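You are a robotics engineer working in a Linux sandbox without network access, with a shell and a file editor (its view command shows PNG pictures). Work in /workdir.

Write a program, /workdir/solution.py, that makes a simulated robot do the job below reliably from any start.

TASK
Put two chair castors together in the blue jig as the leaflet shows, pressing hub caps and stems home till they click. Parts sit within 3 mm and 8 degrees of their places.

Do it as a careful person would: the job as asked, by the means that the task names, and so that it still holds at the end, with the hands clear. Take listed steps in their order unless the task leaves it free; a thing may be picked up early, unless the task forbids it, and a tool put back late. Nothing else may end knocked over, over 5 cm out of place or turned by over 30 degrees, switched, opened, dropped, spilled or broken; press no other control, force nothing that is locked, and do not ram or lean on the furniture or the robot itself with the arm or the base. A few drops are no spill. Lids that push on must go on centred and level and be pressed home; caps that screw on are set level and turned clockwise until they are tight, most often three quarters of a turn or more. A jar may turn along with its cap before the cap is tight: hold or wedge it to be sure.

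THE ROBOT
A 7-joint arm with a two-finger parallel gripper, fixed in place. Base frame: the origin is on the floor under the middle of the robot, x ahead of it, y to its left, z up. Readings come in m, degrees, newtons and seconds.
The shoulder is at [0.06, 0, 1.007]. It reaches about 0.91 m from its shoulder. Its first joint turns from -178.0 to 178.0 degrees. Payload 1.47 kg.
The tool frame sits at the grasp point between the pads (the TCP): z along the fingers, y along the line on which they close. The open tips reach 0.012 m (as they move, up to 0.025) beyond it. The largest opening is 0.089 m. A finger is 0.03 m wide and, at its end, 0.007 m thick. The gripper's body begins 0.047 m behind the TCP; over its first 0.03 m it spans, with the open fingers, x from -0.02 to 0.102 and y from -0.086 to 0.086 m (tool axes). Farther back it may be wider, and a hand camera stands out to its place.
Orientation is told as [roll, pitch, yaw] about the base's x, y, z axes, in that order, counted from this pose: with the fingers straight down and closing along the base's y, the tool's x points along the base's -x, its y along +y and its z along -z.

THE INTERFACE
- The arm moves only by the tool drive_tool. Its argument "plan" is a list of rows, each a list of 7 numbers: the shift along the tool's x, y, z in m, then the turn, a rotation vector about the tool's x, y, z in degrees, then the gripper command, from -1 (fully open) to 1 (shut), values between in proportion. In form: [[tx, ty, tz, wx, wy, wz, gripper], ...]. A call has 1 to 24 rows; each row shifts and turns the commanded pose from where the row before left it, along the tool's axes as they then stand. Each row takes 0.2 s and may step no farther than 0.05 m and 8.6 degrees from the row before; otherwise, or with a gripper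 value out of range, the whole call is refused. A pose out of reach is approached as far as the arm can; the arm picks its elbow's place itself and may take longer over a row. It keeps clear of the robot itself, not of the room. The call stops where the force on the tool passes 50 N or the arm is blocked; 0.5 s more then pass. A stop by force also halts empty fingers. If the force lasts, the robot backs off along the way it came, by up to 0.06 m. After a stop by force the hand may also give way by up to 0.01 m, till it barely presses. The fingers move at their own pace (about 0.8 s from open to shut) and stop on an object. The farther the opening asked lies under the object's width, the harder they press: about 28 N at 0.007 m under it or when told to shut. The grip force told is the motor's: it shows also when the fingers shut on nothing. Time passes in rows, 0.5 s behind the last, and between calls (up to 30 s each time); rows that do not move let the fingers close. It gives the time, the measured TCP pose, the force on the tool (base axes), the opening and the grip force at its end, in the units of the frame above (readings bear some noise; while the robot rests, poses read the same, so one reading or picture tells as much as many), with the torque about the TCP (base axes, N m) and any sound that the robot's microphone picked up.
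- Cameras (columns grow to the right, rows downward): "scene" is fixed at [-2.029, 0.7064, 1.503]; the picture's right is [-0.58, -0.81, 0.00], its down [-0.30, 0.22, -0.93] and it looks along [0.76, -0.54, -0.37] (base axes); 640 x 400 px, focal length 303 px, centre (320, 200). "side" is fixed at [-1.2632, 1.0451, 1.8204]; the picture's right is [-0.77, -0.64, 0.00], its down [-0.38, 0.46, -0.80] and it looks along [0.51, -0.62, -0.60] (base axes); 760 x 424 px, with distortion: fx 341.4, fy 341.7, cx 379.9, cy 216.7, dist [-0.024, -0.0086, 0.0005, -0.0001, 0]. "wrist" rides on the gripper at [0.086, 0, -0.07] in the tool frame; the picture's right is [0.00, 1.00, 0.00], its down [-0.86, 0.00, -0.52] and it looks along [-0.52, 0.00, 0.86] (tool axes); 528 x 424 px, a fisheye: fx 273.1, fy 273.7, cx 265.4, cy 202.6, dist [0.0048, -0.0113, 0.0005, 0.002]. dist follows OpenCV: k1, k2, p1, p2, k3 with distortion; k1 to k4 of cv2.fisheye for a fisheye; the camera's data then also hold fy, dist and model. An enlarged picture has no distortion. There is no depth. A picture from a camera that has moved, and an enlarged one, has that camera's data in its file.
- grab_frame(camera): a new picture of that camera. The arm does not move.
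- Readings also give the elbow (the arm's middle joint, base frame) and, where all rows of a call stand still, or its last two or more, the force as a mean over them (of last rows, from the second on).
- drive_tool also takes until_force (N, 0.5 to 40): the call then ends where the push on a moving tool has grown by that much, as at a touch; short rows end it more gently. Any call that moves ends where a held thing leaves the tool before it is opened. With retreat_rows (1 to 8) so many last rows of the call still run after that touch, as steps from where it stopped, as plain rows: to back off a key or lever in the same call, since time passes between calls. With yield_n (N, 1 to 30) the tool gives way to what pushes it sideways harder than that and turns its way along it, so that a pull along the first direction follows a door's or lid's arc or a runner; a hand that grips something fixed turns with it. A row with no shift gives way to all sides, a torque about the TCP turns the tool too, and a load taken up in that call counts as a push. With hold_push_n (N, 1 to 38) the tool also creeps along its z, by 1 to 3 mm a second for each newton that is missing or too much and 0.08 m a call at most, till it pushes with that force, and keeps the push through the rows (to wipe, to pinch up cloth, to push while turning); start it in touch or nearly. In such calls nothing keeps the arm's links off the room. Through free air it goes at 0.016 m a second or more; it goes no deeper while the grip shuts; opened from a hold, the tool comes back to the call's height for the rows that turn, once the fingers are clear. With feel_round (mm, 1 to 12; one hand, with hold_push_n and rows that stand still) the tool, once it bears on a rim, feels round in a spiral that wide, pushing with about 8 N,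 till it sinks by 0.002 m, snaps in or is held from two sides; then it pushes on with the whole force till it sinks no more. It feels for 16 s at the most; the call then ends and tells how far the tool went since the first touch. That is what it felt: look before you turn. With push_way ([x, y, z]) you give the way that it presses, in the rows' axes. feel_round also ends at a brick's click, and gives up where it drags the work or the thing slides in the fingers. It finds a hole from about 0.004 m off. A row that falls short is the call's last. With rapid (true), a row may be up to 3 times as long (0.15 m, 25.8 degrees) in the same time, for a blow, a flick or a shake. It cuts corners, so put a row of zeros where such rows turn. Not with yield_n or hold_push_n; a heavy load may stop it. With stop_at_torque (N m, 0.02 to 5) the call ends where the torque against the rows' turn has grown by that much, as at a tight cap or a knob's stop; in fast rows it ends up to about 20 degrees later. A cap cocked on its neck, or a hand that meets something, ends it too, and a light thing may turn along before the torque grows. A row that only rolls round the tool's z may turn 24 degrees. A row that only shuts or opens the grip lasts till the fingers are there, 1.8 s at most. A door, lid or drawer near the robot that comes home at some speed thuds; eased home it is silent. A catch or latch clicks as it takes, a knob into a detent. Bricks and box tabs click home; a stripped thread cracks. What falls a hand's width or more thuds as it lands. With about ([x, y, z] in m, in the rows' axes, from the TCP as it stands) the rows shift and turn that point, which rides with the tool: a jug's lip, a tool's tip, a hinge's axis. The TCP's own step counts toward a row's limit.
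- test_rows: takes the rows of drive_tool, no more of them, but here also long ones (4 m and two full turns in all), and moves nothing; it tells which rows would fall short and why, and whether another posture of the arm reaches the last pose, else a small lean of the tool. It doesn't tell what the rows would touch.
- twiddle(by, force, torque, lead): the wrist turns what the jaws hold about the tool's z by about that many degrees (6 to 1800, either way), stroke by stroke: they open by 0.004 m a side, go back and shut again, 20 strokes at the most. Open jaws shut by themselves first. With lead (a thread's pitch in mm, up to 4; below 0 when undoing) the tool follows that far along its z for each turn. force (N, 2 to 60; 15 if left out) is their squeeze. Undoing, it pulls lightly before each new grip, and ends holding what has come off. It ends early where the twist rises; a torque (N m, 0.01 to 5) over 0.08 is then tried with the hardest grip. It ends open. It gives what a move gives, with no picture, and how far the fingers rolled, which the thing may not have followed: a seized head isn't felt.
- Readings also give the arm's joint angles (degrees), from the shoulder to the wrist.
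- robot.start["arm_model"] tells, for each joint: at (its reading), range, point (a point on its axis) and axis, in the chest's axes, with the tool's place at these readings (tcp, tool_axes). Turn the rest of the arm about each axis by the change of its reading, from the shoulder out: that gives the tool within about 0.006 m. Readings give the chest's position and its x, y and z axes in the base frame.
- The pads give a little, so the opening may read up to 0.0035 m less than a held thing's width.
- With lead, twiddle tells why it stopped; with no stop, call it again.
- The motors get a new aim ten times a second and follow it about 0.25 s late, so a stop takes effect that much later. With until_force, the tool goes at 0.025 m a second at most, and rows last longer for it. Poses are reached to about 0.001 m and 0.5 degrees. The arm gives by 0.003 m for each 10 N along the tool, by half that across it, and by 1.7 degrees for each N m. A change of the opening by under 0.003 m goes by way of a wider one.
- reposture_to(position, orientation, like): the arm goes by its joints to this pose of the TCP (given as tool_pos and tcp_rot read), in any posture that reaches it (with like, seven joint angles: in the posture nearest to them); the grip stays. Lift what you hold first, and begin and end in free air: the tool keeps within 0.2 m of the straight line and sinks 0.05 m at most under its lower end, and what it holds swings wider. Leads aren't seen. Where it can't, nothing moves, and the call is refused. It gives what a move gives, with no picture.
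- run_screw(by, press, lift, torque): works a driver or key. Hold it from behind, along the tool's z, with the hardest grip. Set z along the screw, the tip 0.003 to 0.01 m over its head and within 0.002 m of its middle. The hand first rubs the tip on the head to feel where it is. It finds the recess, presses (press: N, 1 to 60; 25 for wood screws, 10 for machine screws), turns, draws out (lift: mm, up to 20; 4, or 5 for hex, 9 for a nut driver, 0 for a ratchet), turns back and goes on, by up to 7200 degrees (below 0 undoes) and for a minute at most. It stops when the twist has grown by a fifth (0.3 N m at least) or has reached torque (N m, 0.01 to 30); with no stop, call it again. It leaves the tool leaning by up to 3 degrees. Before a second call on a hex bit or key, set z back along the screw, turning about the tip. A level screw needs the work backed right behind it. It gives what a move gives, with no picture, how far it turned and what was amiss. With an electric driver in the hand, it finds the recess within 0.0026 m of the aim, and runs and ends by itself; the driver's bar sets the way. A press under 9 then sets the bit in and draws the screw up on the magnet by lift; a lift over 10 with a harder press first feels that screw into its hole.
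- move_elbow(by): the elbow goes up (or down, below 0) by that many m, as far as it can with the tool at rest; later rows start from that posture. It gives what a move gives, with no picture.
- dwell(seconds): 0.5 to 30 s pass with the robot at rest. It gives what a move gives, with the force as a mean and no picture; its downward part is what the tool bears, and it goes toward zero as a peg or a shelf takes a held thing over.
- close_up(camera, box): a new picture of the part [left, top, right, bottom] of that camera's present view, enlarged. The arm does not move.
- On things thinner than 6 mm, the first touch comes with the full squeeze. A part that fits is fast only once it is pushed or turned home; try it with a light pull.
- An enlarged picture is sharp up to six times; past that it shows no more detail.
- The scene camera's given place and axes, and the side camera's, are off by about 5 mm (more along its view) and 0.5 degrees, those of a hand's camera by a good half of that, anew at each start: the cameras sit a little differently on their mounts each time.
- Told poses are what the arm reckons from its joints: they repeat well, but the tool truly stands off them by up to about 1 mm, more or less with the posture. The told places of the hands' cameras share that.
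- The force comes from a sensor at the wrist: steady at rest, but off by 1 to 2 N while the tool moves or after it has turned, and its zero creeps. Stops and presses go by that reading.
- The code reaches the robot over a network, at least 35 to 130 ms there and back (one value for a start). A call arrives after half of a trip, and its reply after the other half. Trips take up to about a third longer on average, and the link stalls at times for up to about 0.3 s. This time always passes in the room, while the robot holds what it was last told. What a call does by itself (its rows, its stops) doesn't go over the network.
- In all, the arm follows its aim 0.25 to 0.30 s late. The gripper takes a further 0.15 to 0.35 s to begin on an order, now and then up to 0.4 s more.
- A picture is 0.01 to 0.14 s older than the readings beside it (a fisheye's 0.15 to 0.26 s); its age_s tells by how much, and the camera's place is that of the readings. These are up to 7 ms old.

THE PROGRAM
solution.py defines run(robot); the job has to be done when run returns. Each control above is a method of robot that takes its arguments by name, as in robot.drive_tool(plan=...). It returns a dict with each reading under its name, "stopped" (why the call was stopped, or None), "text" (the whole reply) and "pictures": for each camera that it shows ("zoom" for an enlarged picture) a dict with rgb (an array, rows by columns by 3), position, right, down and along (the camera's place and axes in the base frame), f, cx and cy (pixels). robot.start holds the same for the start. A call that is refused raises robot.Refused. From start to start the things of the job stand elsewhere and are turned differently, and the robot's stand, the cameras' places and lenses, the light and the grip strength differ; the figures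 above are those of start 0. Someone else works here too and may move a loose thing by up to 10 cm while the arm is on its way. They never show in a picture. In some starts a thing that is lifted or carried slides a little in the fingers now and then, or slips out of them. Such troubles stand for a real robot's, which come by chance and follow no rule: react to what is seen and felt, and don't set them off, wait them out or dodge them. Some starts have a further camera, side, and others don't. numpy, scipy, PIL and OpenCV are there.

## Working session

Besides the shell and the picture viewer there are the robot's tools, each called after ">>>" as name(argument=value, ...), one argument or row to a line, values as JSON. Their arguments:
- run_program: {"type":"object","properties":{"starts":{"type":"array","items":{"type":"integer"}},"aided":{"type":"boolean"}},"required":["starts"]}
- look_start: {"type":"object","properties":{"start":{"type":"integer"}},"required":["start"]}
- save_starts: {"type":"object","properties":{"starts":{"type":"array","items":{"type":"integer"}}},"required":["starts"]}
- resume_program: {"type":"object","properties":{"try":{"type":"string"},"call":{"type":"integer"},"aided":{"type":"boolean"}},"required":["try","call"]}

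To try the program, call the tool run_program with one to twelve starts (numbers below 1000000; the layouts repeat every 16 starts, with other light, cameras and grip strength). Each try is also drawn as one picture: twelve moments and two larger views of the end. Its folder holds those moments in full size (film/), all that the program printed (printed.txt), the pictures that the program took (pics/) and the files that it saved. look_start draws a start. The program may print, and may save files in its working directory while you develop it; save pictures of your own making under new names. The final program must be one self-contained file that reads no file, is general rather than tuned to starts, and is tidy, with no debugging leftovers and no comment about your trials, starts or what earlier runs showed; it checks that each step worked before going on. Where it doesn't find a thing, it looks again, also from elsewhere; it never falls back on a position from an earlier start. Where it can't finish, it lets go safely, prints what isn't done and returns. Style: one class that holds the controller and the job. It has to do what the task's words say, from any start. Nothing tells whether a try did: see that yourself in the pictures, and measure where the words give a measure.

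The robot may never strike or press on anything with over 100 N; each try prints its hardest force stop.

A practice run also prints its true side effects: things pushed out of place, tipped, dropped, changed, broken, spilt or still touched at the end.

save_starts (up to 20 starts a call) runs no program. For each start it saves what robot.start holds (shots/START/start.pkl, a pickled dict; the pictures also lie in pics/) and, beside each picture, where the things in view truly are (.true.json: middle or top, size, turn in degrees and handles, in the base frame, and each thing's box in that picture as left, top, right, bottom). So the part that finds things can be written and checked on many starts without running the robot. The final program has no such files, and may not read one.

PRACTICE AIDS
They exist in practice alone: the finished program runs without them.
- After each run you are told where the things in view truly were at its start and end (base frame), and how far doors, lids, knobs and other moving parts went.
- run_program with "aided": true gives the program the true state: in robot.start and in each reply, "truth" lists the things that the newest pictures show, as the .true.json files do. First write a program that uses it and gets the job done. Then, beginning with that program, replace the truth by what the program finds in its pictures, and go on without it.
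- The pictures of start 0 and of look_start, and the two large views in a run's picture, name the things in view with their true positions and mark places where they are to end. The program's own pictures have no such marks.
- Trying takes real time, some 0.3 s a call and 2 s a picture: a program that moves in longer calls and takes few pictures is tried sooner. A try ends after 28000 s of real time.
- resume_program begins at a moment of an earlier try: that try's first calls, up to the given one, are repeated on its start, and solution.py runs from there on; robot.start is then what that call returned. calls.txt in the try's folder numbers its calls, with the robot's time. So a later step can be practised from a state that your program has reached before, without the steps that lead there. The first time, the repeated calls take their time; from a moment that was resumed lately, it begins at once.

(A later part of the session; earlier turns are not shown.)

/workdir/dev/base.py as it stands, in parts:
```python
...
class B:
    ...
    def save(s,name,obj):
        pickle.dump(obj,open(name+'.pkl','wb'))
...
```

>>> run_program(
  starts=[300,301,302,303,304,305],
)

```text
start 300: the program ran to its end; ended at 716 s after 478 calls; force stops 0; side effects: none; picture: runs/044_start300/film.png
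truly, at the start (base frame, m): castor axle middle [0.372, 0.412, 0.759], turned -48.0 degrees; grey castor wheel middle [0.147, 0.505, 0.739], turned -33.0 degrees; grey castor wheel middle [0.094, 0.584, 0.739], turned -64.0 degrees; castor body middle [0.245, 0.674, 0.757], turned -28.0 degrees; brake disc middle [0.231, 0.422, 0.752], turned -46.0 degrees; castor axle middle [0.584, 0.424, 0.759], turned -117.0 degrees; grey castor wheel middle [0.381, 0.237, 0.739], turned 45.0 degrees; grey castor wheel middle [0.493, 0.22, 0.739], turned 116.0 degrees; castor body middle [0.535, 0.348, 0.757], turned -45.0 degrees; brake disc middle [0.317, 0.333, 0.752], turned -46.0 degrees; hub cap middle [0.425, 0.28, 0.736], turned 172.0 degrees; castor stem middle [0.212, 0.464, 0.758], turned -46.0 degrees; castor stem middle [0.358, 0.313, 0.758], turned -46.0 degrees; stylus box middle [0.559, 0.139, 0.738], turned -45.0 degrees; battery middle [0.603, 0.08, 0.739], turned -45.0 degrees; earphone case middle [0.684, 0.161, 0.739], turned -45.0 degrees
truly, at the end (base frame, m): grey castor wheel middle [0.451, 0.48, 0.784], turned -32.0 degrees; grey castor wheel middle [0.452, 0.48, 0.755], turned 26.0 degrees; castor body middle [0.358, 0.548, 0.77], turned -44.0 degrees; grey castor wheel middle [0.366, 0.565, 0.784], turned 47.0 degrees; grey castor wheel middle [0.367, 0.565, 0.755], turned 26.0 degrees; castor body middle [0.443, 0.463, 0.77], turned -44.0 degrees; hub cap middle [0.367, 0.565, 0.799], turned 171.0 degrees; castor stem middle [0.336, 0.507, 0.769], turned -44.0 degrees; hub cap middle [0.451, 0.48, 0.799], turned 95.0 degrees; castor stem middle [0.421, 0.422, 0.769], turned -44.0 degrees; castor parts board middle [0.285, 0.389, 0.743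], turned -46.0 degrees; body rest middle [0.539, 0.352, 0.745], turned -45.0 degrees; stylus box middle [0.559, 0.139, 0.738], turned -45.0 degrees; cable box middle [0.651, 0.231, 0.739], turned -45.0 degrees; leaflet middle [0.662, 0.618, 0.863], turned -44.0 degrees; body rest middle [0.247, 0.679, 0.745], turned -28.0 degrees
Both castors are put together, with caps and stems clicked home.

start 301: the program ran to its end; ended at 786 s after 491 calls; force stops 0; side effects: none; picture: runs/044_start301/film.png
truly, at the start (base frame, m): castor axle middle [0.13, 0.564, 0.759], turned -62.0 degrees; grey castor wheel middle [0.154, 0.503, 0.739], turned -38.0 degrees; grey castor wheel middle [0.048, 0.524, 0.739], turned 153.0 degrees; castor body middle [0.204, 0.617, 0.757], turned -68.0 degrees; brake disc middle [0.202, 0.388, 0.752], turned -45.0 degrees; castor axle middle [0.24, 0.484, 0.759], turned 100.0 degrees; grey castor wheel middle [0.466, 0.135, 0.739], turned 23.0 degrees; grey castor wheel middle [0.581, 0.264, 0.739], turned -105.0 degrees; castor body middle [0.428, 0.252, 0.757], turned -38.0 degrees; brake disc middle [0.289, 0.301, 0.752], turned -45.0 degrees; hub cap middle [0.286, 0.447, 0.736], turned 161.0 degrees; castor stem middle [0.182, 0.43, 0.758], turned -45.0 degrees; hub cap middle [0.212, 0.313, 0.736], turned 26.0 degrees; castor stem middle [0.331, 0.281, 0.758], turned -45.0 degrees; castor parts board middle [0.257, 0.356, 0.743], turned -45.0 degrees; body rest middle [0.431, 0.256, 0.745], turned -38.0 degrees
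truly, at the end (base frame, m): castor axle middle [0.416, 0.444, 0.771], turned 71.0 degrees; grey castor wheel middle [0.331, 0.529, 0.784], turned 54.0 degrees; grey castor wheel middle [0.416, 0.444, 0.784], turned -29.0 degrees; castor body middle [0.407, 0.427, 0.77], turned -44.0 degrees; brake disc middle [0.416, 0.444, 0.773], turned 0.0 degrees; castor axle middle [0.331, 0.529, 0.771], turned -169.0 degrees; grey castor wheel middle [0.416, 0.445, 0.755], turned 27.0 degrees; grey castor wheel middle [0.332, 0.529, 0.755], turned 166.0 degrees; castor body middle [0.322, 0.512, 0.77], turned -44.0 degrees; brake disc middle [0.331, 0.529, 0.773], turned 91.0 degrees; hub cap middle [0.331, 0.529, 0.799], turned 161.0 degrees; castor stem middle [0.301, 0.471, 0.769], turned -44.0 degrees; hub cap middle [0.416, 0.444, 0.799], turned 115.0 degrees; castor stem middle [0.386, 0.386, 0.769], turned -44.0 degrees; castor parts board middle [0.257, 0.356, 0.743], turned -45.0 degrees; body rest middle [0.431, 0.257, 0.745], turned -38.0 degrees
Both castors are put together, with caps and stems clicked home.

start 302: the program ran to its end; ended at 854 s after 561 calls; force stops 0; side effects: none; picture: runs/044_start302/film.png
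truly, at the start (base frame, m): castor axle middle [0.25, 0.383, 0.759], turned -56.0 degrees; grey castor wheel middle [0.068, 0.553, 0.739], turned -49.0 degrees; grey castor wheel middle [-0.042, 0.54, 0.739], turned -146.0 degrees; castor body middle [0.12, 0.656, 0.757], turned -24.0 degrees; brake disc middle [0.095, 0.424, 0.752], turned -45.0 degrees; castor axle middle [0.163, 0.485, 0.759], turned -155.0 degrees; grey castor wheel middle [0.301, 0.283, 0.739], turned 97.0 degrees; grey castor wheel middle [0.378, 0.197, 0.739], turned 143.0 degrees; castor body middle [0.423, 0.322, 0.757], turned -53.0 degrees; brake disc middle [0.183, 0.336, 0.752], turned -45.0 degrees; hub cap middle [0.075, 0.374, 0.736], turned 51.0 degrees; castor stem middle [0.076, 0.465, 0.758], turned -45.0 degrees; hub cap middle [0.448, 0.44, 0.736], turned 93.0 degrees; phone middle [-0.012, 0.767, 0.812], turned 45.0 degrees; display tablet middle [-0.046, 0.801, 0.811], turned 45.0 degrees; body rest middle [0.122, 0.661, 0.745], turned -24.0 degrees
truly, at the end (base frame, m): castor axle middle [0.31, 0.48, 0.771], turned -56.0 degrees; grey castor wheel middle [0.31, 0.48, 0.755], turned -50.0 degrees; grey castor wheel middle [0.31, 0.48, 0.784], turned -56.0 degrees; castor body middle [0.216, 0.548, 0.77], turned -45.0 degrees; grey castor wheel middle [0.225, 0.565, 0.755], turned 97.0 degrees; grey castor wheel middle [0.225, 0.565, 0.784], turned 147.0 degrees; castor body middle [0.301, 0.463, 0.77], turned -44.0 degrees; hub cap middle [0.225, 0.565, 0.799], turned -105.0 degrees; castor stem middle [0.195, 0.507, 0.769], turned -45.0 degrees; hub cap middle [0.31, 0.48, 0.799], turned 93.0 degrees; castor stem middle [0.28, 0.422, 0.769], turned -44.0 degrees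; castor parts board middle [0.15, 0.391, 0.743], turned -45.0 degrees; body rest middle [0.427, 0.326, 0.745], turned -53.0 degrees; leaflet middle [0.477, 0.652, 0.863], turned -42.0 degrees; body rest middle [0.122, 0.661, 0.745], turned -24.0 degrees; cable box middle [0.509, 0.231, 0.739], turned -45.0 degrees
Both castors are put together, with caps and stems clicked home.

start 303: the program ran to its end; ended at 795 s after 483 calls; force stops 0; side effects: none; picture: runs/044_start303/film.png
truly, at the start (base frame, m): castor axle middle [0.45, 0.397, 0.759], turned -156.0 degrees; grey castor wheel middle [0.15, 0.562, 0.739], turned -54.0 degrees; grey castor wheel middle [0.104, 0.631, 0.739], turned 125.0 degrees; castor body middle [0.231, 0.717, 0.757], turned -54.0 degrees; brake disc middle [0.237, 0.494, 0.752], turned -45.0 degrees; castor axle middle [0.274, 0.389, 0.759], turned -176.0 degrees; grey castor wheel middle [0.434, 0.319, 0.739], turned -61.0 degrees; grey castor wheel middle [0.521, 0.264, 0.739], turned -17.0 degrees; castor body middle [0.541, 0.414, 0.757], turned -44.0 degrees; brake disc middle [0.325, 0.407, 0.752], turned -45.0 degrees; hub cap middle [0.291, 0.465, 0.748], turned -28.0 degrees; castor stem middle [0.218, 0.536, 0.758], turned -45.0 degrees; hub cap middle [0.268, 0.592, 0.736], turned -146.0 degrees; castor stem middle [0.366, 0.387, 0.758], turned -45.0 degrees; castor parts board middle [0.292, 0.462, 0.743], turned -45.0 degrees; body rest middle [0.235, 0.721, 0.745], turned -54.0 degrees
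truly, at the end (base frame, m): castor axle middle [0.367, 0.635, 0.771], turned -159.0 degrees; grey castor wheel middle [0.451, 0.551, 0.785], turned 34.0 degrees; grey castor wheel middle [0.366, 0.635, 0.784], turned 124.0 degrees; castor body middle [0.357, 0.619, 0.77], turned -45.0 degrees; grey castor wheel middle [0.452, 0.551, 0.755], turned -59.0 degrees; grey castor wheel middle [0.367, 0.636, 0.755], turned -18.0 degrees; castor body middle [0.442, 0.534, 0.77], turned -45.0 degrees; hub cap middle [0.451, 0.551, 0.801], turned -27.0 degrees; castor stem middle [0.335, 0.578, 0.769], turned -45.0 degrees; hub cap middle [0.367, 0.635, 0.799], turned -147.0 degrees; castor stem middle [0.421, 0.493, 0.769], turned -45.0 degrees; castor parts board middle [0.292, 0.462, 0.743], turned -45.0 degrees; body rest middle [0.545, 0.419, 0.745], turned -44.0 degrees; leaflet middle [0.557, 0.736, 0.863], turned -30.0 degrees; body rest middle [0.235, 0.721, 0.745], turned -54.0 degrees; stylus box middle [0.559, 0.209, 0.738], turned -45.0 degrees
Both castors are put together, with caps and stems clicked home.

start 304: the program ran to its end; ended at 733 s after 473 calls; force stops 0; side effects: none; picture: runs/044_start304/film.png
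truly, at the start (base frame, m): castor axle middle [0.088, 0.564, 0.759], turned -103.0 degrees; grey castor wheel middle [0.159, 0.616, 0.739], turned -40.0 degrees; grey castor wheel middle [0.089, 0.655, 0.739], turned 135.0 degrees; castor body middle [0.222, 0.703, 0.757], turned -45.0 degrees; brake disc middle [0.245, 0.488, 0.752], turned -42.0 degrees; castor axle middle [0.276, 0.37, 0.759], turned -28.0 degrees; grey castor wheel middle [0.478, 0.316, 0.739], turned 136.0 degrees; grey castor wheel middle [0.546, 0.277, 0.739], turned 48.0 degrees; castor body middle [0.539, 0.435, 0.757], turned -42.0 degrees; brake disc middle [0.337, 0.405, 0.752], turned -42.0 degrees; hub cap middle [0.314, 0.744, 0.736], turned -144.0 degrees; castor stem middle [0.224, 0.529, 0.758], turned -42.0 degrees; hub cap middle [0.346, 0.532, 0.736], turned 38.0 degrees; castor stem middle [0.38, 0.388, 0.758], turned -42.0 degrees; castor parts board middle [0.302, 0.458, 0.743], turned -42.0 degrees; body rest middle [0.225, 0.707, 0.745], turned -45.0 degrees
truly, at the end (base frame, m): grey castor wheel middle [0.366, 0.636, 0.784], turned -39.0 degrees; grey castor wheel middle [0.452, 0.551, 0.755], turned -135.0 degrees; castor body middle [0.443, 0.534, 0.77], turned -45.0 degrees; castor axle middle [0.451, 0.551, 0.771], turned 63.0 degrees; grey castor wheel middle [0.451, 0.551, 0.784], turned -135.0 degrees; grey castor wheel middle [0.367, 0.636, 0.755], turned -41.0 degrees; castor body middle [0.358, 0.619, 0.77], turned -44.0 degrees; brake disc middle [0.367, 0.635, 0.773], turned -90.0 degrees; hub cap middle [0.451, 0.551, 0.799], turned -158.0 degrees; castor stem middle [0.336, 0.577, 0.769], turned -44.0 degrees; hub cap middle [0.367, 0.635,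 0.799], turned 39.0 degrees; castor stem middle [0.421, 0.493, 0.769], turned -45.0 degrees; castor parts board middle [0.302, 0.458, 0.743], turned -42.0 degrees; body rest middle [0.542, 0.439, 0.745], turned -42.0 degrees; body rest middle [0.225, 0.707, 0.745], turned -45.0 degrees; leaflet middle [0.496, 0.795, 0.863], turned -45.0 degrees
Both castors are put together, with caps and stems clicked home.

start 305: the program ran to its end; ended at 750 s after 484 calls; force stops 0; side effects: none; picture: runs/044_start305/film.png
truly, at the start (base frame, m): castor axle middle [0.264, 0.445, 0.759], turned 57.0 degrees; grey castor wheel middle [0.123, 0.406, 0.739], turned 16.0 degrees; grey castor wheel middle [0.175, 0.569, 0.739], turned 83.0 degrees; castor body middle [0.283, 0.653, 0.757], turned -51.0 degrees; brake disc middle [0.237, 0.353, 0.752], turned -45.0 degrees; castor axle middle [0.069, 0.447, 0.759], turned 55.0 degrees; grey castor wheel middle [0.395, 0.154, 0.739], turned -132.0 degrees; grey castor wheel middle [0.481, 0.12, 0.739], turned -94.0 degrees; castor body middle [0.539, 0.231, 0.757], turned -46.0 degrees; brake disc middle [0.325, 0.265, 0.752], turned -45.0 degrees; hub cap middle [0.424, 0.213, 0.736], turned -125.0 degrees; castor stem middle [0.218, 0.395, 0.758], turned -45.0 degrees; hub cap middle [0.317, 0.205, 0.736], turned 81.0 degrees; castor stem middle [0.366, 0.246, 0.758], turned -45.0 degrees; phone middle [0.129, 0.697, 0.812], turned 45.0 degrees; display tablet middle [0.096, 0.73, 0.811], turned 45.0 degrees
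truly, at the end (base frame, m): grey castor wheel middle [0.366, 0.494, 0.784], turned 14.0 degrees; grey castor wheel middle [0.367, 0.494, 0.755], turned 173.0 degrees; castor body middle [0.358, 0.477, 0.77], turned -45.0 degrees; grey castor wheel middle [0.451, 0.409, 0.784], turned -130.0 degrees; grey castor wheel middle [0.452, 0.409, 0.755], turned 175.0 degrees; castor body middle [0.443, 0.393, 0.77], turned -45.0 degrees; hub cap middle [0.367, 0.494, 0.799], turned -126.0 degrees; castor stem middle [0.421, 0.351, 0.769], turned -45.0 degrees; hub cap middle [0.451, 0.409, 0.799], turned 82.0 degrees; castor stem middle [0.336, 0.436, 0.769], turned -45.0 degrees; castor parts board middle [0.292, 0.32, 0.743], turned -45.0 degrees; body rest middle [0.543, 0.236, 0.745], turned -46.0 degrees; leaflet middle [0.599, 0.555, 0.863], turned -59.0 degrees; stylus box middle [0.559, 0.068, 0.738], turned -45.0 degrees; cable box middle [0.651, 0.16, 0.739], turned -45.0 degrees; body rest middle [0.287, 0.657, 0.745], turned -51.0 degrees
Both castors are put together, with caps and stems clicked home.
```

```bash
cd /workdir; cmp solution.py src/main.py && echo same; ls runs/044_start303 runs/044_start303/film; wc -l runs/044_start303/calls.txt; head -c 1500 runs/044_start303/calls.txt; echo; grep -n -i "snap\|click\|thud\|left the tool" runs/044_start30*/calls.txt | cut -c1-220 | head -50
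```

```text
same
runs/044_start303:
calls.txt
film
film.png
pics
printed.txt
solution.py

runs/044_start303/film:
00_0s.png
01_40s.png
02_69s.png
03_107s.png
04_151s.png
05_191s.png
06_266s.png
07_329s.png
08_460s.png
09_631s.png
10_702s.png
11_795s.png
483 runs/044_start303/calls.txt
1 0.1 s grab_frame
2 5.2 s drive_tool
3 5.3 s grab_frame
4 5.5 s close_up
5 9.0 s drive_tool
6 9.2 s close_up
7 9.3 s close_up
8 13.4 s drive_tool
9 13.5 s close_up
10 13.7 s close_up
11 16.4 s drive_tool
12 16.5 s close_up
13 16.7 s close_up
14 16.8 s close_up
15 17.0 s close_up
16 18.1 s grab_frame
17 20.1 s drive_tool
18 21.8 s drive_tool
19 23.2 s drive_tool
20 23.4 s close_up
21 27.7 s drive_tool
22 29.2 s drive_tool
23 29.5 s close_up
24 32.6 s drive_tool
25 34.6 s drive_tool
26 36.1 s drive_tool
27 36.2 s close_up
28 40.0 s drive_tool
29 42.2 s drive_tool
30 43.7 s drive_tool
31 43.8 s close_up
32 48.8 s drive_tool
33 50.3 s drive_tool
34 50.4 s close_up
35 54.9 s drive_tool
36 55.9 s move_elbow
37 57.4 s drive_tool
38 57.5 s close_up
39 62.0 s drive_tool
40 63.3 s move_elbow
41 64.8 s drive_tool
42 64.9 s close_up
43 68.9 s drive_tool
44 70.4 s drive_tool
45 70.5 s close_up
46 74.4 s drive_tool
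47 76.7 s drive_tool
48 76.8 s close_up
49 79.3 s close_up
50 81.5 s drive_tool
51 83.3 s drive_tool
52 83.5 s close_up
53 85.2 s drive_tool
54 86.8 s drive_tool
55 89.5 s drive_tool
56 90.8 s drive_tool
57 92.3 s drive_tool
58 93.3 s drive_tool
59 95.2 s drive_tool
60 96.7 s drive_tool
61 99.8 s drive_tool
62 101.7 s drive_tool
63 101.8 s close_up
64 103.0 s drive_tool
65 104.7 s drive_tool
66 106.8 s drive_tool
67 108.1 s drive_tool
68 110.0 s drive_tool
69 111.8 s drive_tool
70 113.4 s drive_tool
71 114.9 s drive_tool
72 115.0 s close_up
73 116.3 s drive_tool
74 118.8 s driv
```

View /workdir/runs/044_start303/film.png

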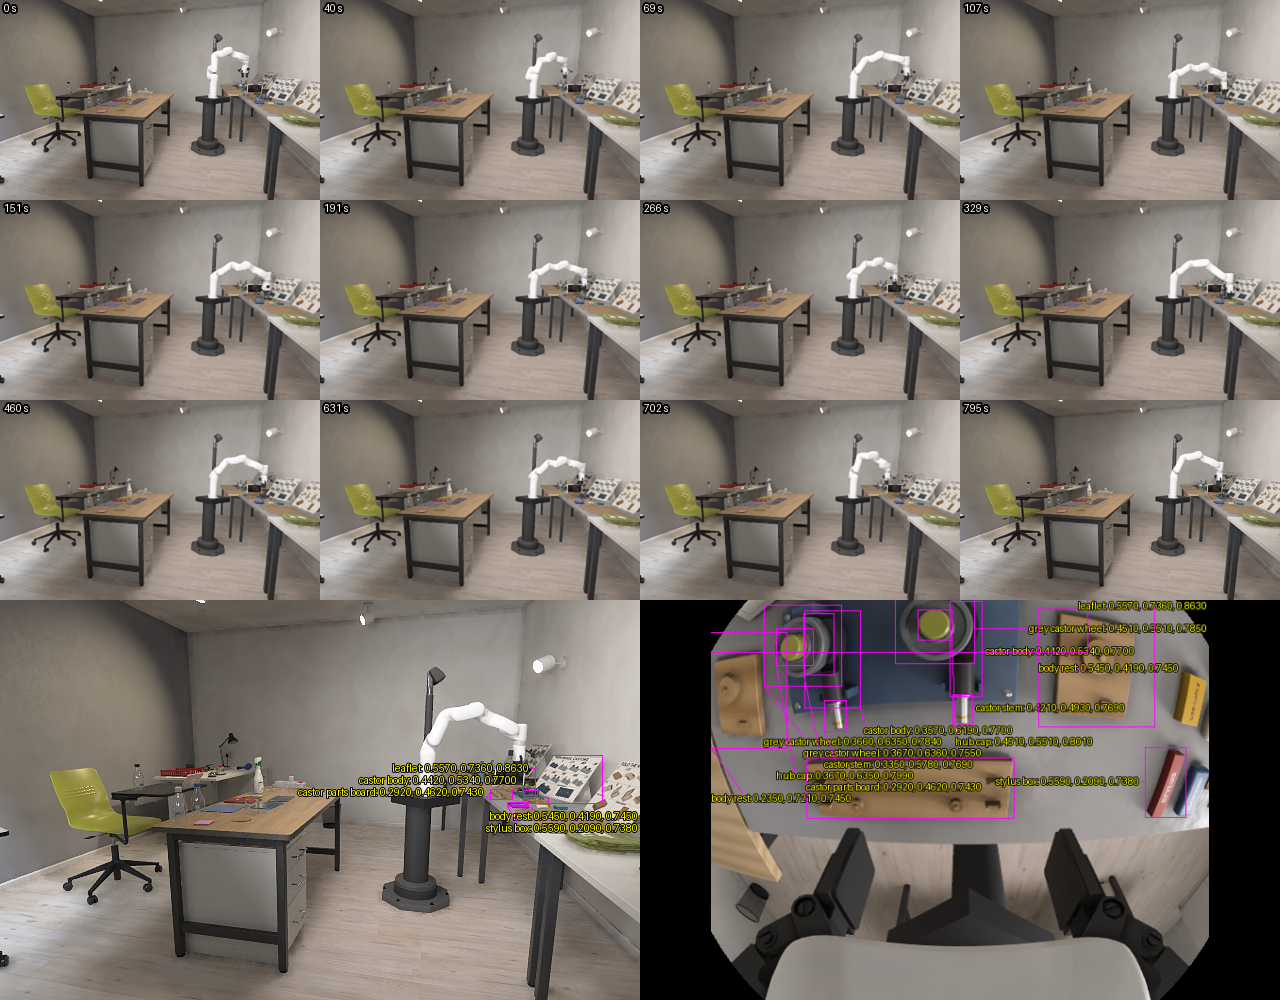

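```bash
cd /workdir && sed -n 335,483p runs/044_start303/calls.txt | awk '{printf "%s:%s:%s ", $1,$2,substr($4,1,2)} END{print ""}'; ls runs/044_start303/pics | grep png | tail -32 | tr '\n' ' '; cat src/x_dev.py | sed -n 1,110p | cut -c1-260
```

```text
335:555.0:dr 336:556.0:dr 337:558.7:dr 338:560.0:dr 339:560.1:cl 340:561.3:dr 341:563.0:dr 342:566.9:dr 343:568.8:dr 344:570.5:dr 345:572.1:dr 346:575.6:dr 347:577.1:dr 348:577.2:cl 349:579.7:dr 350:581.3:dr 351:581.4:cl 352:582.5:cl 353:585.2:dr 354:586.5:dr 355:586.6:cl 356:588.4:dr 357:590.1:dr 358:592.8:dr 359:594.3:dr 360:595.9:dr 361:597.4:dr 362:598.9:dr 363:600.4:dr 364:602.3:dr 365:603.6:dr 366:603.8:cl 367:605.1:dr 368:606.8:dr 369:609.1:dr 370:610.4:dr 371:611.9:dr 372:614.0:dr 373:615.5:dr 374:617.0:dr 375:617.1:cl 376:619.2:dr 377:620.7:dr 378:622.2:dr 379:625.1:dr 380:626.0:dr 381:627.7:dr 382:629.2:dr 383:630.8:dr 384:630.9:cl 385:633.2:dr 386:634.7:dr 387:634.8:cl 388:635.9:cl 389:639.7:dr 390:641.2:dr 391:641.4:cl 392:651.3:dr 393:652.6:dr 394:652.8:cl 395:654.5:dr 396:656.0:dr 397:658.8:dr 398:660.1:dr 399:661.6:dr 400:662.5:dr 401:664.7:dr 402:666.2:dr 403:667.7:dr 404:669.2:dr 405:671.0:dr 406:672.3:dr 407:672.4:cl 408:673.4:dr 409:674.9:dr 410:677.2:dr 411:678.9:dr 412:680.5:dr 413:682.0:dr 414:683.5:dr 415:685.0:dr 416:685.1:cl 417:687.2:dr 418:688.7:dr 419:690.2:dr 420:693.1:dr 421:694.0:dr 422:696.1:dr 423:697.6:dr 424:699.1:dr 425:699.2:cl 426:701.8:dr 427:703.3:dr 428:703.4:cl 429:704.6:cl 430:706.3:dr 431:708.2:dr 432:708.4:cl 433:710.4:dr 434:711.9:dr 435:714.6:dr 436:716.1:dr 437:717.6:dr 438:719.2:dr 439:721.5:dr 440:722.8:dr 441:722.9:cl 442:724.9:dr 443:726.6:dr 444:730.1:dr 445:731.6:dr 446:732.9:dr 447:734.8:dr 448:736.3:dr 449:737.2:dr 450:738.7:dr 451:738.8:cl 452:740.0:dr 453:742.1:dr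 454:743.6:dr 455:743.7:cl 456:744.9:cl 457:749.4:dr 458:750.9:dr 459:751.0:cl 460:759.8:dr 461:761.1:dr 462:761.2:cl 463:763.0:dr 464:764.6:dr 465:767.3:dr 466:768.8:dr 467:770.3:dr 468:771.8:dr 469:773.9:dr 470:775.2:dr 471:775.4:cl 472:777.4:dr 473:779.1:dr 474:782.6:dr 475:784.1:dr 476:786.6:dr 477:788.5:dr 478:790.1:dr 479:791.0:dr 480:792.5:dr 481:792.6:cl 482:794.4:dr 483:795.3:dr 
347_zoom.png 351_zoom.png 361_zoom.png 364_zoom.png 365_zoom.png 368_zoom.png 384_zoom.png 394_zoom.png 397_zoom.png 398_zoom.png 401_zoom.png 413_zoom.png 422_zoom.png 432_zoom.png 435_zoom.png 436_zoom.png 439_zoom.png 442_zoom.png 456_zoom.png 465_zoom.png 474_zoom.png 478_zoom.png 479_zoom.png 482_zoom.png 491_zoom.png 501_zoom.png 506_zoom.png 507_zoom.png 510_zoom.png 513_zoom.png 522_zoom.png 533_zoom.png 

import pickle, time, traceback
np.set_printoptions(precision=1,suppress=True,linewidth=200)
_log=open('log.txt','w')
def log(*a): print(*a,file=_log,flush=True)
class Spy:
    def __init__(s,robot):
        s.robot=robot; s.start=robot.start; s.Refused=robot.Refused; s.n=0; s.f=open('spy.txt','w')
    def __getattr__(s,name):
        def call(**k):
            try: r=getattr(s.robot,name)(**k)
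            except s.Refused as e: log('      ! refused',name,str(e)[:150]); raise
            s.n+=1
            if 'tool_pos' in r:
                opt={a:b for a,b in k.items() if a in('until_force',)}; short=name=='drive_tool' and any('reach' in q for q in r)
                print(s.n,name,len(k.get('plan',[])),opt,'t',r['t'],r['tool_pos'],r['tcp_rot'],'F',r['wrist_force'],'gap',r['finger_gap'],'J',r['joint angles'],'SHORT'*short,r.get('heard',''),(r['stopped'] or '')[:70],file=s.f,flush=True)
                if r.get('heard','snap')!='snap' or (r['stopped'] and not opt) or short: log('      !',s.n,(r['stopped'] or '')[:70],r.get('heard',''),'SHORT'*short)
            return r
        return call
_refine,_likeness=refine,likeness; LAST={}
def refine(*a,**k): LAST['refine']=r=_refine(*a,**k); return r
def likeness(*a,**k): LAST['like']=r=_likeness(*a,**k); return r
_fit=fit_edges
def fit_edges(*a,**k): r=_fit(*a,**k); LAST.setdefault('fits',[]).append(r[1]); LAST['fits']=LAST['fits'][-9:]; return r
class Dev(CastorJob):
    kept=[]; DROP=0; views=None
    def rel(s,p): return carry(inv(s.jig),p)/MM
    def keep(s,tag,view,kind,pose):
        v=SimpleNamespace(**vars(view)); v.maps={}
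        s.kept.append((tag,v,kind.name,pose,s.tool,s.gap,s.robot.n))
    def zoom(s,*a): s.seen=super().zoom(*a); return s.seen
    def survey(s):
        super().survey(); log('survey',' '.join(sorted('%s%.2f'%(p.kind.name[0],p.merit) for p in s.parts)),s.area.ravel()/MM)
        for _,v in s.tiles: s.keep('look',v,KINDS['cap'],np.eye(4))
    def look_down(s,point,dist,radius,aside=0):
        v=super().look_down(point,dist,radius,aside)
        if dist>0.3 and s.stands: s.keep('seek',v,KINDS['cap'],np.eye(4))
        return v
    def seek(s,kind):
        t=s.reply['t']; r=super().seek(kind); log('   seek',kind.name,'found' if r else 'NONE','%.0fs'%(s.reply['t']-t)); return r
    def confirm(s,part,view,*a):
        q=super().confirm(part,view,*a); log('   confirm',part.kind.name,s.rel(part.pose[:3,3]),'q %.2f'%q); s.keep('confirm',view,part.kind,part.pose); return q
    def triangulate(s,kind,pose,views): s.views=views; return super().triangulate(kind,pose,views)
    def examine(s,part):
        s.views=None; m=part.merit; r=super().examine(part)
        if s.views:
            log('   examine',part.kind.name,s.rel(part.pose[:3,3]),'merit %.2f>%.2f tilt %.0f low %.1f'%(m,part.merit,angle_between(part.pose[:3,part.kind.axes[-1]],Z),(lowest(part.kind,part.pose)-s.table)/MM))
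            for v in s.views: s.keep('examine',v,part.kind,part.pose)
        return r
    def choose_grip(s,part,step,around):
        g=super().choose_grip(part,step,around); log('   grip',g and '%.1f tilt %.0f open %d'%(g.merit,angle_between((part.pose@inv(g.held))[:3,2],-Z),g.opening-g.width)); return g
    def choose_turn(s,part,step,around):
        g=super().choose_turn(part,step,around); log('   turn',g and '%.1f tilt %.0f lay %.0f up %s'%(g.merit,angle_between((part.pose@inv(g.held))[:3,2],-Z),angle_between(g.lean[:,2],-Z),np.round(g.lean[2]@g.held[:3,:3]*100))); return g
    def take(s,part,grip):
        r=super().take(part,grip); log('   take',r,'gap %.1f'%s.gap); s.z0=s.tool[2,3]-0.012; return r
    def lay_down(s,*a):
        super().lay_down(*a); log('   laid down',s.rel(s.last_place))
    def check_hold(s):
        h=s.grip.held; LAST['fits']=[]; super().check_hold(); g=s.grip.held
        log('   hold',(g-h)[:3,3]/MM,rotation_vector(g[:3,:3]@h[:3,:3].T),'q %.2f gap %.1f'%(max(f[0] for f in LAST['fits']),s.gap)); s.keep('hold',s.seen,s.grip.kind,s.tool@g)
    def still_to_go(s,step,seat):
        r=super().still_to_go(step,seat); log('   left %.1f of %d'%(r,step.depth),s.reply['wrist_force']); return r
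    def press(s,way):
        super().press(way); log('   press',s.reply['wrist_force'],s.home,s.reply.get('heard'))
    def proud(s,step):
        r=super().proud(step); pose,q=LAST['refine']; log('   proud',r if r is None else '%.1f'%r,(inv(step.pose)@pose)[:3,3]/MM,'m %.2f'%((q+LAST['like'])/2)); s.keep('inspect',s.seen,step.kind,pose); return r
    def advance(s,step):
        log(step.kind.name,step.tries+1,'t=%.0f'%s.reply['t'],'call',s.robot.n)
        s.states.append((s.robot.n,s.jig,s.mount,s.grey,[(p.kind.name,p.pose,p.merit) for p in s.parts],[(p.kind.name,p.pose) for p in s.fitted]))
        return super().advance(step)
    def insert(s,step):
        if not hasattr(step,'tested') and s.rng.random()<s.DROP.get(step.kind.name,0):
            step.tested=True; g=s.grip; segs=[]; t0=s.tool
            def rec(goal,speed=0.2,settle=0,**k): segs.append((goal,speed))
            s.move=rec; s.travel(s.hovering(s.aligned(frame(step.out*(step.depth+5)*MM)@step.pose))); del s.move
            P=[t0]+[q for q,_ in segs]; L=np.array([norm((a-b)[:3,3]) for a,b in zip(P,P[1:])]); share=s.rng.uniform(0,1)**1.5*1.05; d=min(share,0.999)*L.sum()
            for (q,sp),l in zip(segs,L):
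                if d>l: s.move(q,sp); d-=l; continue
                a,b=s.coordinates(s.tool),s.coordinates(q); at=lambda f: tool_frame(*np.split(a+np.clip(f,0,1)*(b-a),2))
                s.move(at((d-0.03)/l),sp); s.grip=None; s.command=grip_command(s.gap+6); s.move(at((d+0.05)/l),sp,settle=2); break
            log('   test drop %.2f'%share,[round(float(q[2,3]-t0[2,3])*1000+12) for q,_ in segs]); s.grip=g; s.faked=True; raise Dropped
        step.tested=True
        return super().insert(step)
    def recover(s):
        log('   DROPPED' if not getattr(s,'faked',False) else '   at',s.rel(s.tool[:3,3]),'gap %.1f'%s.gap)
        if getattr(s,'faked',False):
            g,s.grip=s.grip,None; s.set_gap(0); s.grip=g; s.faked=False
        super().recover()
def run(robot):
    j=Dev(Spy(robot)); j.states=[]; t=time.time(); j.rng=np.random.default_rng(int(robot.start['pictures']['wrist']['rgb'].sum())+SEED); j.DROP=DROP if isinstance(DROP,dict) else dict.fromkeys(KINDS,DROP)
    try: j.work(); print([st.tries for st in j.steps])
    except Exception as e: log(traceback.format_exc()); print('CRASHED',repr(e),[st.tries for st in j.steps])
    import resource; log('real %.0f cpu %.0f rss %.0f'%(time.time()-t,time.process_time(),resource.getrusage(0).ru_maxrss/1024))
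    pickle.dump(dict(kept=j.kept,states=j.states),open('log.pkl','wb'))
```

```bash
cd /workdir && python3 - <<'P'
from PIL import Image
ims=[Image.open(f'runs/044_start303/pics/{n}_zoom.png').convert('RGB').resize((420,420)) for n in (422,432,456,465,474,533)]
o=Image.new('RGB',(1260,840))
for i,m in enumerate(ims): o.paste(m,(420*(i%3),420*(i//3)))
o.save('/tmp/a.png')
P
cat > solution.py <<'P'
def run(robot):
    print(robot.start["text"][:900])
    r = robot.drive_tool(plan=[[0, 0, -0.005, 0, 0, 0, 1], [0, 0, -0.02, 0, 0, 0, 1], [0, 0, -0.03, 0, 0, 0, -1], [0, 0, -0.03, 0, 0, 0, -1]])
    print(r["text"][:500])
P
```

```text
(no output)
```

View /tmp/a.png

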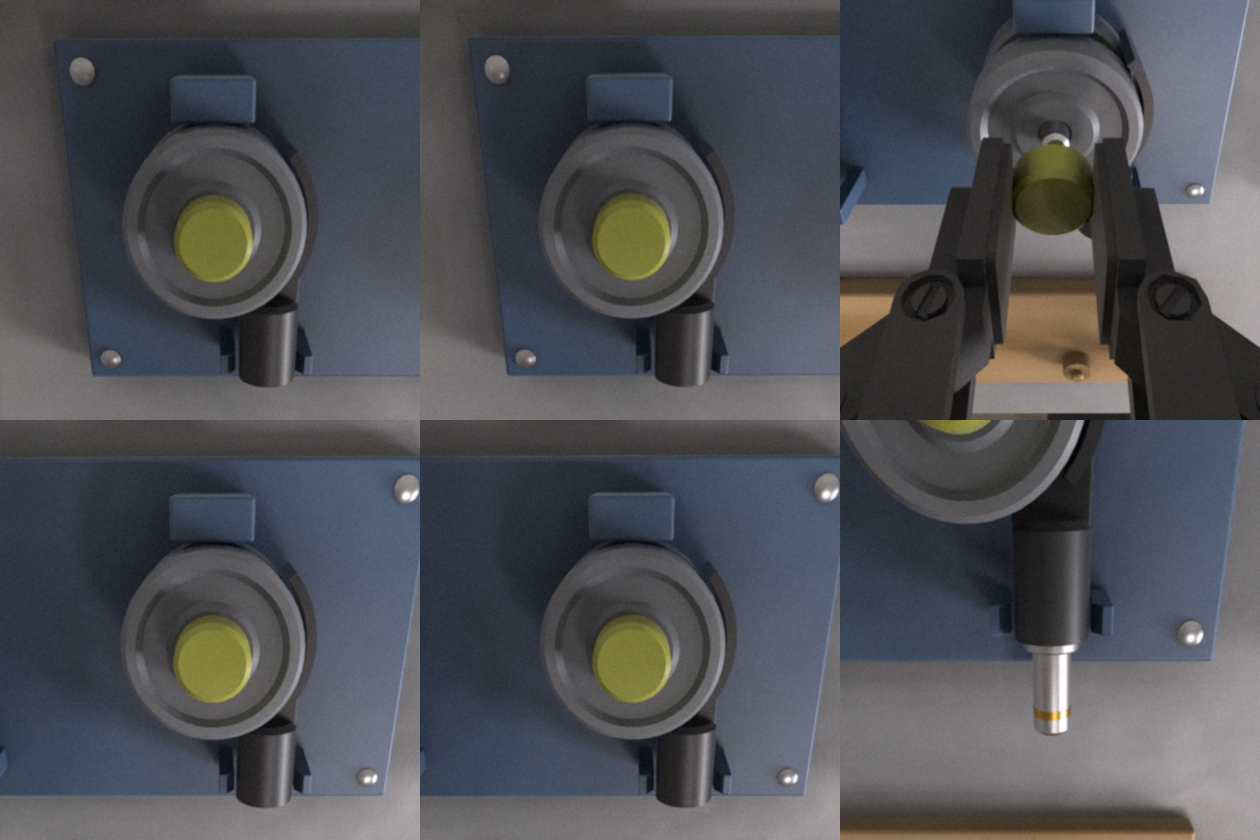

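>>> resume_program(
  try="044_start303",
  call=420,
)

```text
start 303: the program ran to its end; ended at 695 s after 1 calls; force stops 0; side effects: none; picture: runs/045_start303/film.png
truly, at the start (base frame, m): castor axle middle [0.45, 0.397, 0.759], turned -156.0 degrees; grey castor wheel middle [0.15, 0.562, 0.739], turned -54.0 degrees; grey castor wheel middle [0.104, 0.631, 0.739], turned 125.0 degrees; castor body middle [0.231, 0.717, 0.757], turned -54.0 degrees; brake disc middle [0.237, 0.494, 0.752], turned -45.0 degrees; castor axle middle [0.274, 0.389, 0.759], turned -176.0 degrees; grey castor wheel middle [0.434, 0.319, 0.739], turned -61.0 degrees; grey castor wheel middle [0.521, 0.264, 0.739], turned -17.0 degrees; castor body middle [0.541, 0.414, 0.757], turned -44.0 degrees; brake disc middle [0.325, 0.407, 0.752], turned -45.0 degrees; hub cap middle [0.291, 0.465, 0.748], turned -28.0 degrees; castor stem middle [0.218, 0.536, 0.758], turned -45.0 degrees; hub cap middle [0.268, 0.592, 0.736], turned -146.0 degrees; castor stem middle [0.366, 0.387, 0.758], turned -45.0 degrees; castor parts board middle [0.292, 0.462, 0.743], turned -45.0 degrees; body rest middle [0.235, 0.721, 0.745], turned -54.0 degrees
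truly, at the end (base frame, m): castor axle middle [0.367, 0.635, 0.771], turned -158.0 degrees; grey castor wheel middle [0.451, 0.55, 0.784], turned 33.0 degrees; grey castor wheel middle [0.367, 0.635, 0.784], turned 124.0 degrees; castor body middle [0.358, 0.618, 0.769], turned -45.0 degrees; grey castor wheel middle [0.452, 0.55, 0.755], turned -60.0 degrees; grey castor wheel middle [0.367, 0.635, 0.755], turned -17.0 degrees; castor body middle [0.442, 0.533, 0.769], turned -45.0 degrees; hub cap middle [0.451, 0.55, 0.801], turned -27.0 degrees; hub cap middle [0.367, 0.635, 0.799], turned -146.0 degrees; castor stem middle [0.366, 0.387, 0.758], turned -45.0 degrees; leaflet middle [0.557, 0.736, 0.863], turned -30.0 degrees; body rest middle [0.545, 0.419, 0.745], turned -44.0 degrees; castor parts board middle [0.292, 0.462, 0.743], turned -45.0 degrees; body rest middle [0.235, 0.721, 0.745], turned -54.0 degrees; cable box middle [0.651, 0.301, 0.739], turned -45.0 degrees; stylus box middle [0.559, 0.209, 0.738], turned -45.0 degrees
t: 693.1
tool_pos: [0.451, 0.5503, 0.8311]
tcp_rot: [-0.1, 0.0, -135.2]
wrist_force: [-0.8, -1.4, 6.6]
torque: [-0.03, 0.08, 0.0]
finger_gap: 0.0
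grasp_force: 22.7
joint angles: [49.0, 50.0, 9.1, 66.1, -7.6, 64.5, 13.4]
elbow: [0.2228, 0.1998, 1.1559]
joints allow a turn about the tool's z of: [180.0, -200.0]
chest position: [-0.0, 0.0, 1.007]
chest axes: [[1.0, 0.0, 0.0001], [0.0, 1.0, 0.0001], [-0.0001, -0.0001, 1.0]]
heard: snap
t: 695.2
tool_pos: [0.4501, 0.5499, 0.9113]
tcp_rot: [0.0, -0.2, -135.2]
wrist_force: [-0.1, -0.2, 0.0]
torque: [0.04, 0.0, 0.01]
finger_gap: 0.0884
grasp_force: 0.1
joint angles: [49.4, 46.5, 9.5, 58.7, -7.1, 75.4, 13.0]
elbow: [0.2149, 0.194, 1.171]
joints allow a turn about the tool's z of: [170.0, -200.0]
chest position: [0.0001, 0.0001, 1.007]
chest axes: [[1.0, 0.0, 0.0], [0.0, 1.0, 0.0], [0.0, 0.0, 1.0]]
```

```bash
cd /workdir && cat > solution.py <<'P'
def run(robot):
    for i in range(4):
        r = robot.drive_tool(plan=[[0, 0, 0.002, 0, 0, 0, 1], [0, 0, 0, 0, 0, 0, 1], [0, 0, 0, 0, 0, 0, 1]])
        print(r["tool_pos"], r["wrist_force"], r.get("heard"), r["stopped"])
    r = robot.drive_tool(plan=[[0, 0, -0.005, 0, 0, 0, 1], [0, 0, -0.02, 0, 0, 0, 1], [0, 0, -0.03, 0, 0, 0, -1], [0, 0, -0.03, 0, 0, 0, -1]])
P
grep -h -B1 -A0 snap runs/040_start26[0-2]/spy.txt | cut -c1-175 | sed 's/J \[.*\]//' | head -40; grep -h snap runs/040_start26[0-2]/spy.txt | wc -l
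```

```text
432 drive_tool 4 {} t 694.0 [0.2952, 0.4928, 0.8427] [-0.1, 0.0, -135.1] F [-0.3, 0.5, -0.1] gap 0.0    
433 drive_tool 11 {'until_force': 12} t 696.8 [0.2964, 0.4925, 0.8295] [-0.1, 0.1, -135.0] F [-1.4, -1.3, 6.1] gap 0.0   snap 
--
470 drive_tool 4 {} t 744.1 [0.3807, 0.4076, 0.8421] [-0.1, 0.1, -135.1] F [-0.1, 0.1, -0.1] gap 0.0    
471 drive_tool 11 {'until_force': 12} t 746.9 [0.3813, 0.4085, 0.8294] [-0.1, 0.3, -135.2] F [-0.6, -1.6, 7.0] gap 0.0   snap 
--
498 drive_tool 14 {'until_force': 6} t 783.7 [0.2433, 0.4119, 0.7866] [-0.1, -0.1, -135.6] F [-1.4, -0.6, 0.3] gap 0.0109    
499 drive_tool 4 {'until_force': 30} t 785.1 [0.2442, 0.4133, 0.7869] [-0.1, -0.2, -135.4] F [-3.8, -3.0, 1.1] gap 0.0109   snap 
--
592 drive_tool 14 {'until_force': 6} t 974.5 [0.3311, 0.3315, 0.7902] [-0.2, -3.0, -135.0] F [-0.5, -0.7, -0.4] gap 0.0109    
593 drive_tool 4 {'until_force': 30} t 975.9 [0.3321, 0.3329, 0.79] [-0.2, -3.1, -135.1] F [-2.0, -3.0, 0.5] gap 0.0109   snap 
--
515 drive_tool 4 {} t 812.4 [0.296, 0.6343, 0.8436] [-0.3, 0.4, -134.9] F [0.1, 0.6, 0.5] gap 0.0    
516 drive_tool 11 {'until_force': 12} t 815.1 [0.2961, 0.635, 0.8296] [-0.2, 0.1, -135.0] F [-0.1, -0.6, 4.7] gap 0.0   snap 
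--
551 drive_tool 4 {} t 863.4 [0.3815, 0.5498, 0.843] [0.1, -0.1, -134.9] F [0.7, 0.3, 0.8] gap 0.0    
552 drive_tool 11 {'until_force': 12} t 866.2 [0.3808, 0.5508, 0.8295] [0.0, 0.0, -134.9] F [-0.3, -0.6, 4.7] gap 0.0   snap 
--
576 drive_tool 14 {'until_force': 6} t 899.7 [0.2417, 0.5546, 0.786] [-0.1, 0.3, -134.4] F [-0.7, -0.9, 0.0] gap 0.0108    
577 drive_tool 4 {'until_force': 30} t 901.1 [0.2431, 0.5557, 0.7865] [-0.1, 0.3, -134.5] F [-2.2, -4.6, 1.1] gap 0.0108   snap 
--
603 drive_tool 14 {'until_force': 6} t 937.5 [0.3262, 0.4688, 0.7851] [0.0, -0.2, -135.4] F [-0.2, -0.9, 0.1] gap 0.0108    
604 drive_tool 4 {'until_force': 30} t 938.9 [0.3272, 0.4698, 0.785] [0.0, -0.3, -135.4] F [-1.9, -2.9, 1.0] gap 0.0108   snap 
--
392 drive_tool 4 {} t 636.5 [0.3711, 0.6411, 0.8444] [-0.1, 5.9, -135.0] F [0.0, -0.3, 0.0] gap 0.0    
393 drive_tool 11 {'until_force': 12} t 639.3 [0.3721, 0.6426, 0.8325] [-0.3, 6.1, -135.0] F [0.1, 0.0, 3.5] gap 0.0   snap 
--
430 drive_tool 4 {} t 691.8 [0.4496, 0.5506, 0.8436] [-0.2, 0.0, -134.7] F [0.2, 0.1, 0.3] gap 0.0    
431 drive_tool 11 {'until_force': 12} t 694.6 [0.4519, 0.5515, 0.831] [-0.3, 0.1, -134.7] F [-1.1, -1.5, 5.8] gap 0.0   snap 
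--
455 drive_tool 14 {'until_force': 6} t 729.4 [0.3117, 0.5549, 0.7867] [0.2, 0.0, -135.2] F [-0.5, -0.8, 0.5] gap 0.0108    
456 drive_tool 4 {'until_force': 30} t 730.9 [0.313, 0.5558, 0.7868] [0.2, -0.1, -135.1] F [-2.0, -1.8, 1.1] gap 0.0108   snap 
--
482 drive_tool 14 {'until_force': 6} t 767.6 [0.3973, 0.4703, 0.7877] [0.2, -0.1, -135.1] F [-0.5, -0.7, -0.5] gap 0.0108    
483 drive_tool 4 {'until_force': 30} t 769.0 [0.3989, 0.4714, 0.7884] [0.2, -0.2, -135.1] F [-2.1, -2.5, 0.8] gap 0.0108   snap 
12
```

>>> resume_program(
  try="044_start303",
  call=420,
)

```text
start 303: the program ran to its end; ended at 700 s after 5 calls; force stops 0; side effects: none; picture: runs/046_start303/film.png
truly, at the start (base frame, m): castor axle middle [0.45, 0.397, 0.759], turned -156.0 degrees; grey castor wheel middle [0.15, 0.562, 0.739], turned -54.0 degrees; grey castor wheel middle [0.104, 0.631, 0.739], turned 125.0 degrees; castor body middle [0.231, 0.717, 0.757], turned -54.0 degrees; brake disc middle [0.237, 0.494, 0.752], turned -45.0 degrees; castor axle middle [0.274, 0.389, 0.759], turned -176.0 degrees; grey castor wheel middle [0.434, 0.319, 0.739], turned -61.0 degrees; grey castor wheel middle [0.521, 0.264, 0.739], turned -17.0 degrees; castor body middle [0.541, 0.414, 0.757], turned -44.0 degrees; brake disc middle [0.325, 0.407, 0.752], turned -45.0 degrees; hub cap middle [0.291, 0.465, 0.748], turned -28.0 degrees; castor stem middle [0.218, 0.536, 0.758], turned -45.0 degrees; hub cap middle [0.268, 0.592, 0.736], turned -146.0 degrees; castor stem middle [0.366, 0.387, 0.758], turned -45.0 degrees; castor parts board middle [0.292, 0.462, 0.743], turned -45.0 degrees; body rest middle [0.235, 0.721, 0.745], turned -54.0 degrees
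truly, at the end (base frame, m): grey castor wheel middle [0.451, 0.55, 0.784], turned 33.0 degrees; grey castor wheel middle [0.367, 0.635, 0.784], turned 124.0 degrees; castor body middle [0.358, 0.618, 0.769], turned -45.0 degrees; grey castor wheel middle [0.452, 0.55, 0.755], turned -60.0 degrees; grey castor wheel middle [0.367, 0.635, 0.755], turned -17.0 degrees; castor body middle [0.442, 0.534, 0.769], turned -45.0 degrees; hub cap middle [0.451, 0.551, 0.801], turned -27.0 degrees; hub cap middle [0.367, 0.635, 0.799], turned -146.0 degrees; castor stem middle [0.366, 0.387, 0.758], turned -45.0 degrees; leaflet middle [0.557, 0.736, 0.863], turned -30.0 degrees; body rest middle [0.545, 0.419, 0.745], turned -44.0 degrees; castor parts board middle [0.292, 0.462, 0.743], turned -45.0 degrees; body rest middle [0.235, 0.721, 0.745], turned -54.0 degrees; cable box middle [0.651, 0.301, 0.739], turned -45.0 degrees; stylus box middle [0.559, 0.209, 0.738], turned -45.0 degrees; wipes middle [0.748, 0.296, 0.738], turned -45.0 degrees
[0.451, 0.5504, 0.8311] [-0.9, -1.3, 7.7] None None
[0.4516, 0.551, 0.8309] [-1.1, -2.2, 10.1] None None
[0.4515, 0.5511, 0.8308] [-1.5, -2.2, 12.2] None None
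[0.4516, 0.5513, 0.8308] [-2.0, -3.1, 14.9] None None
```

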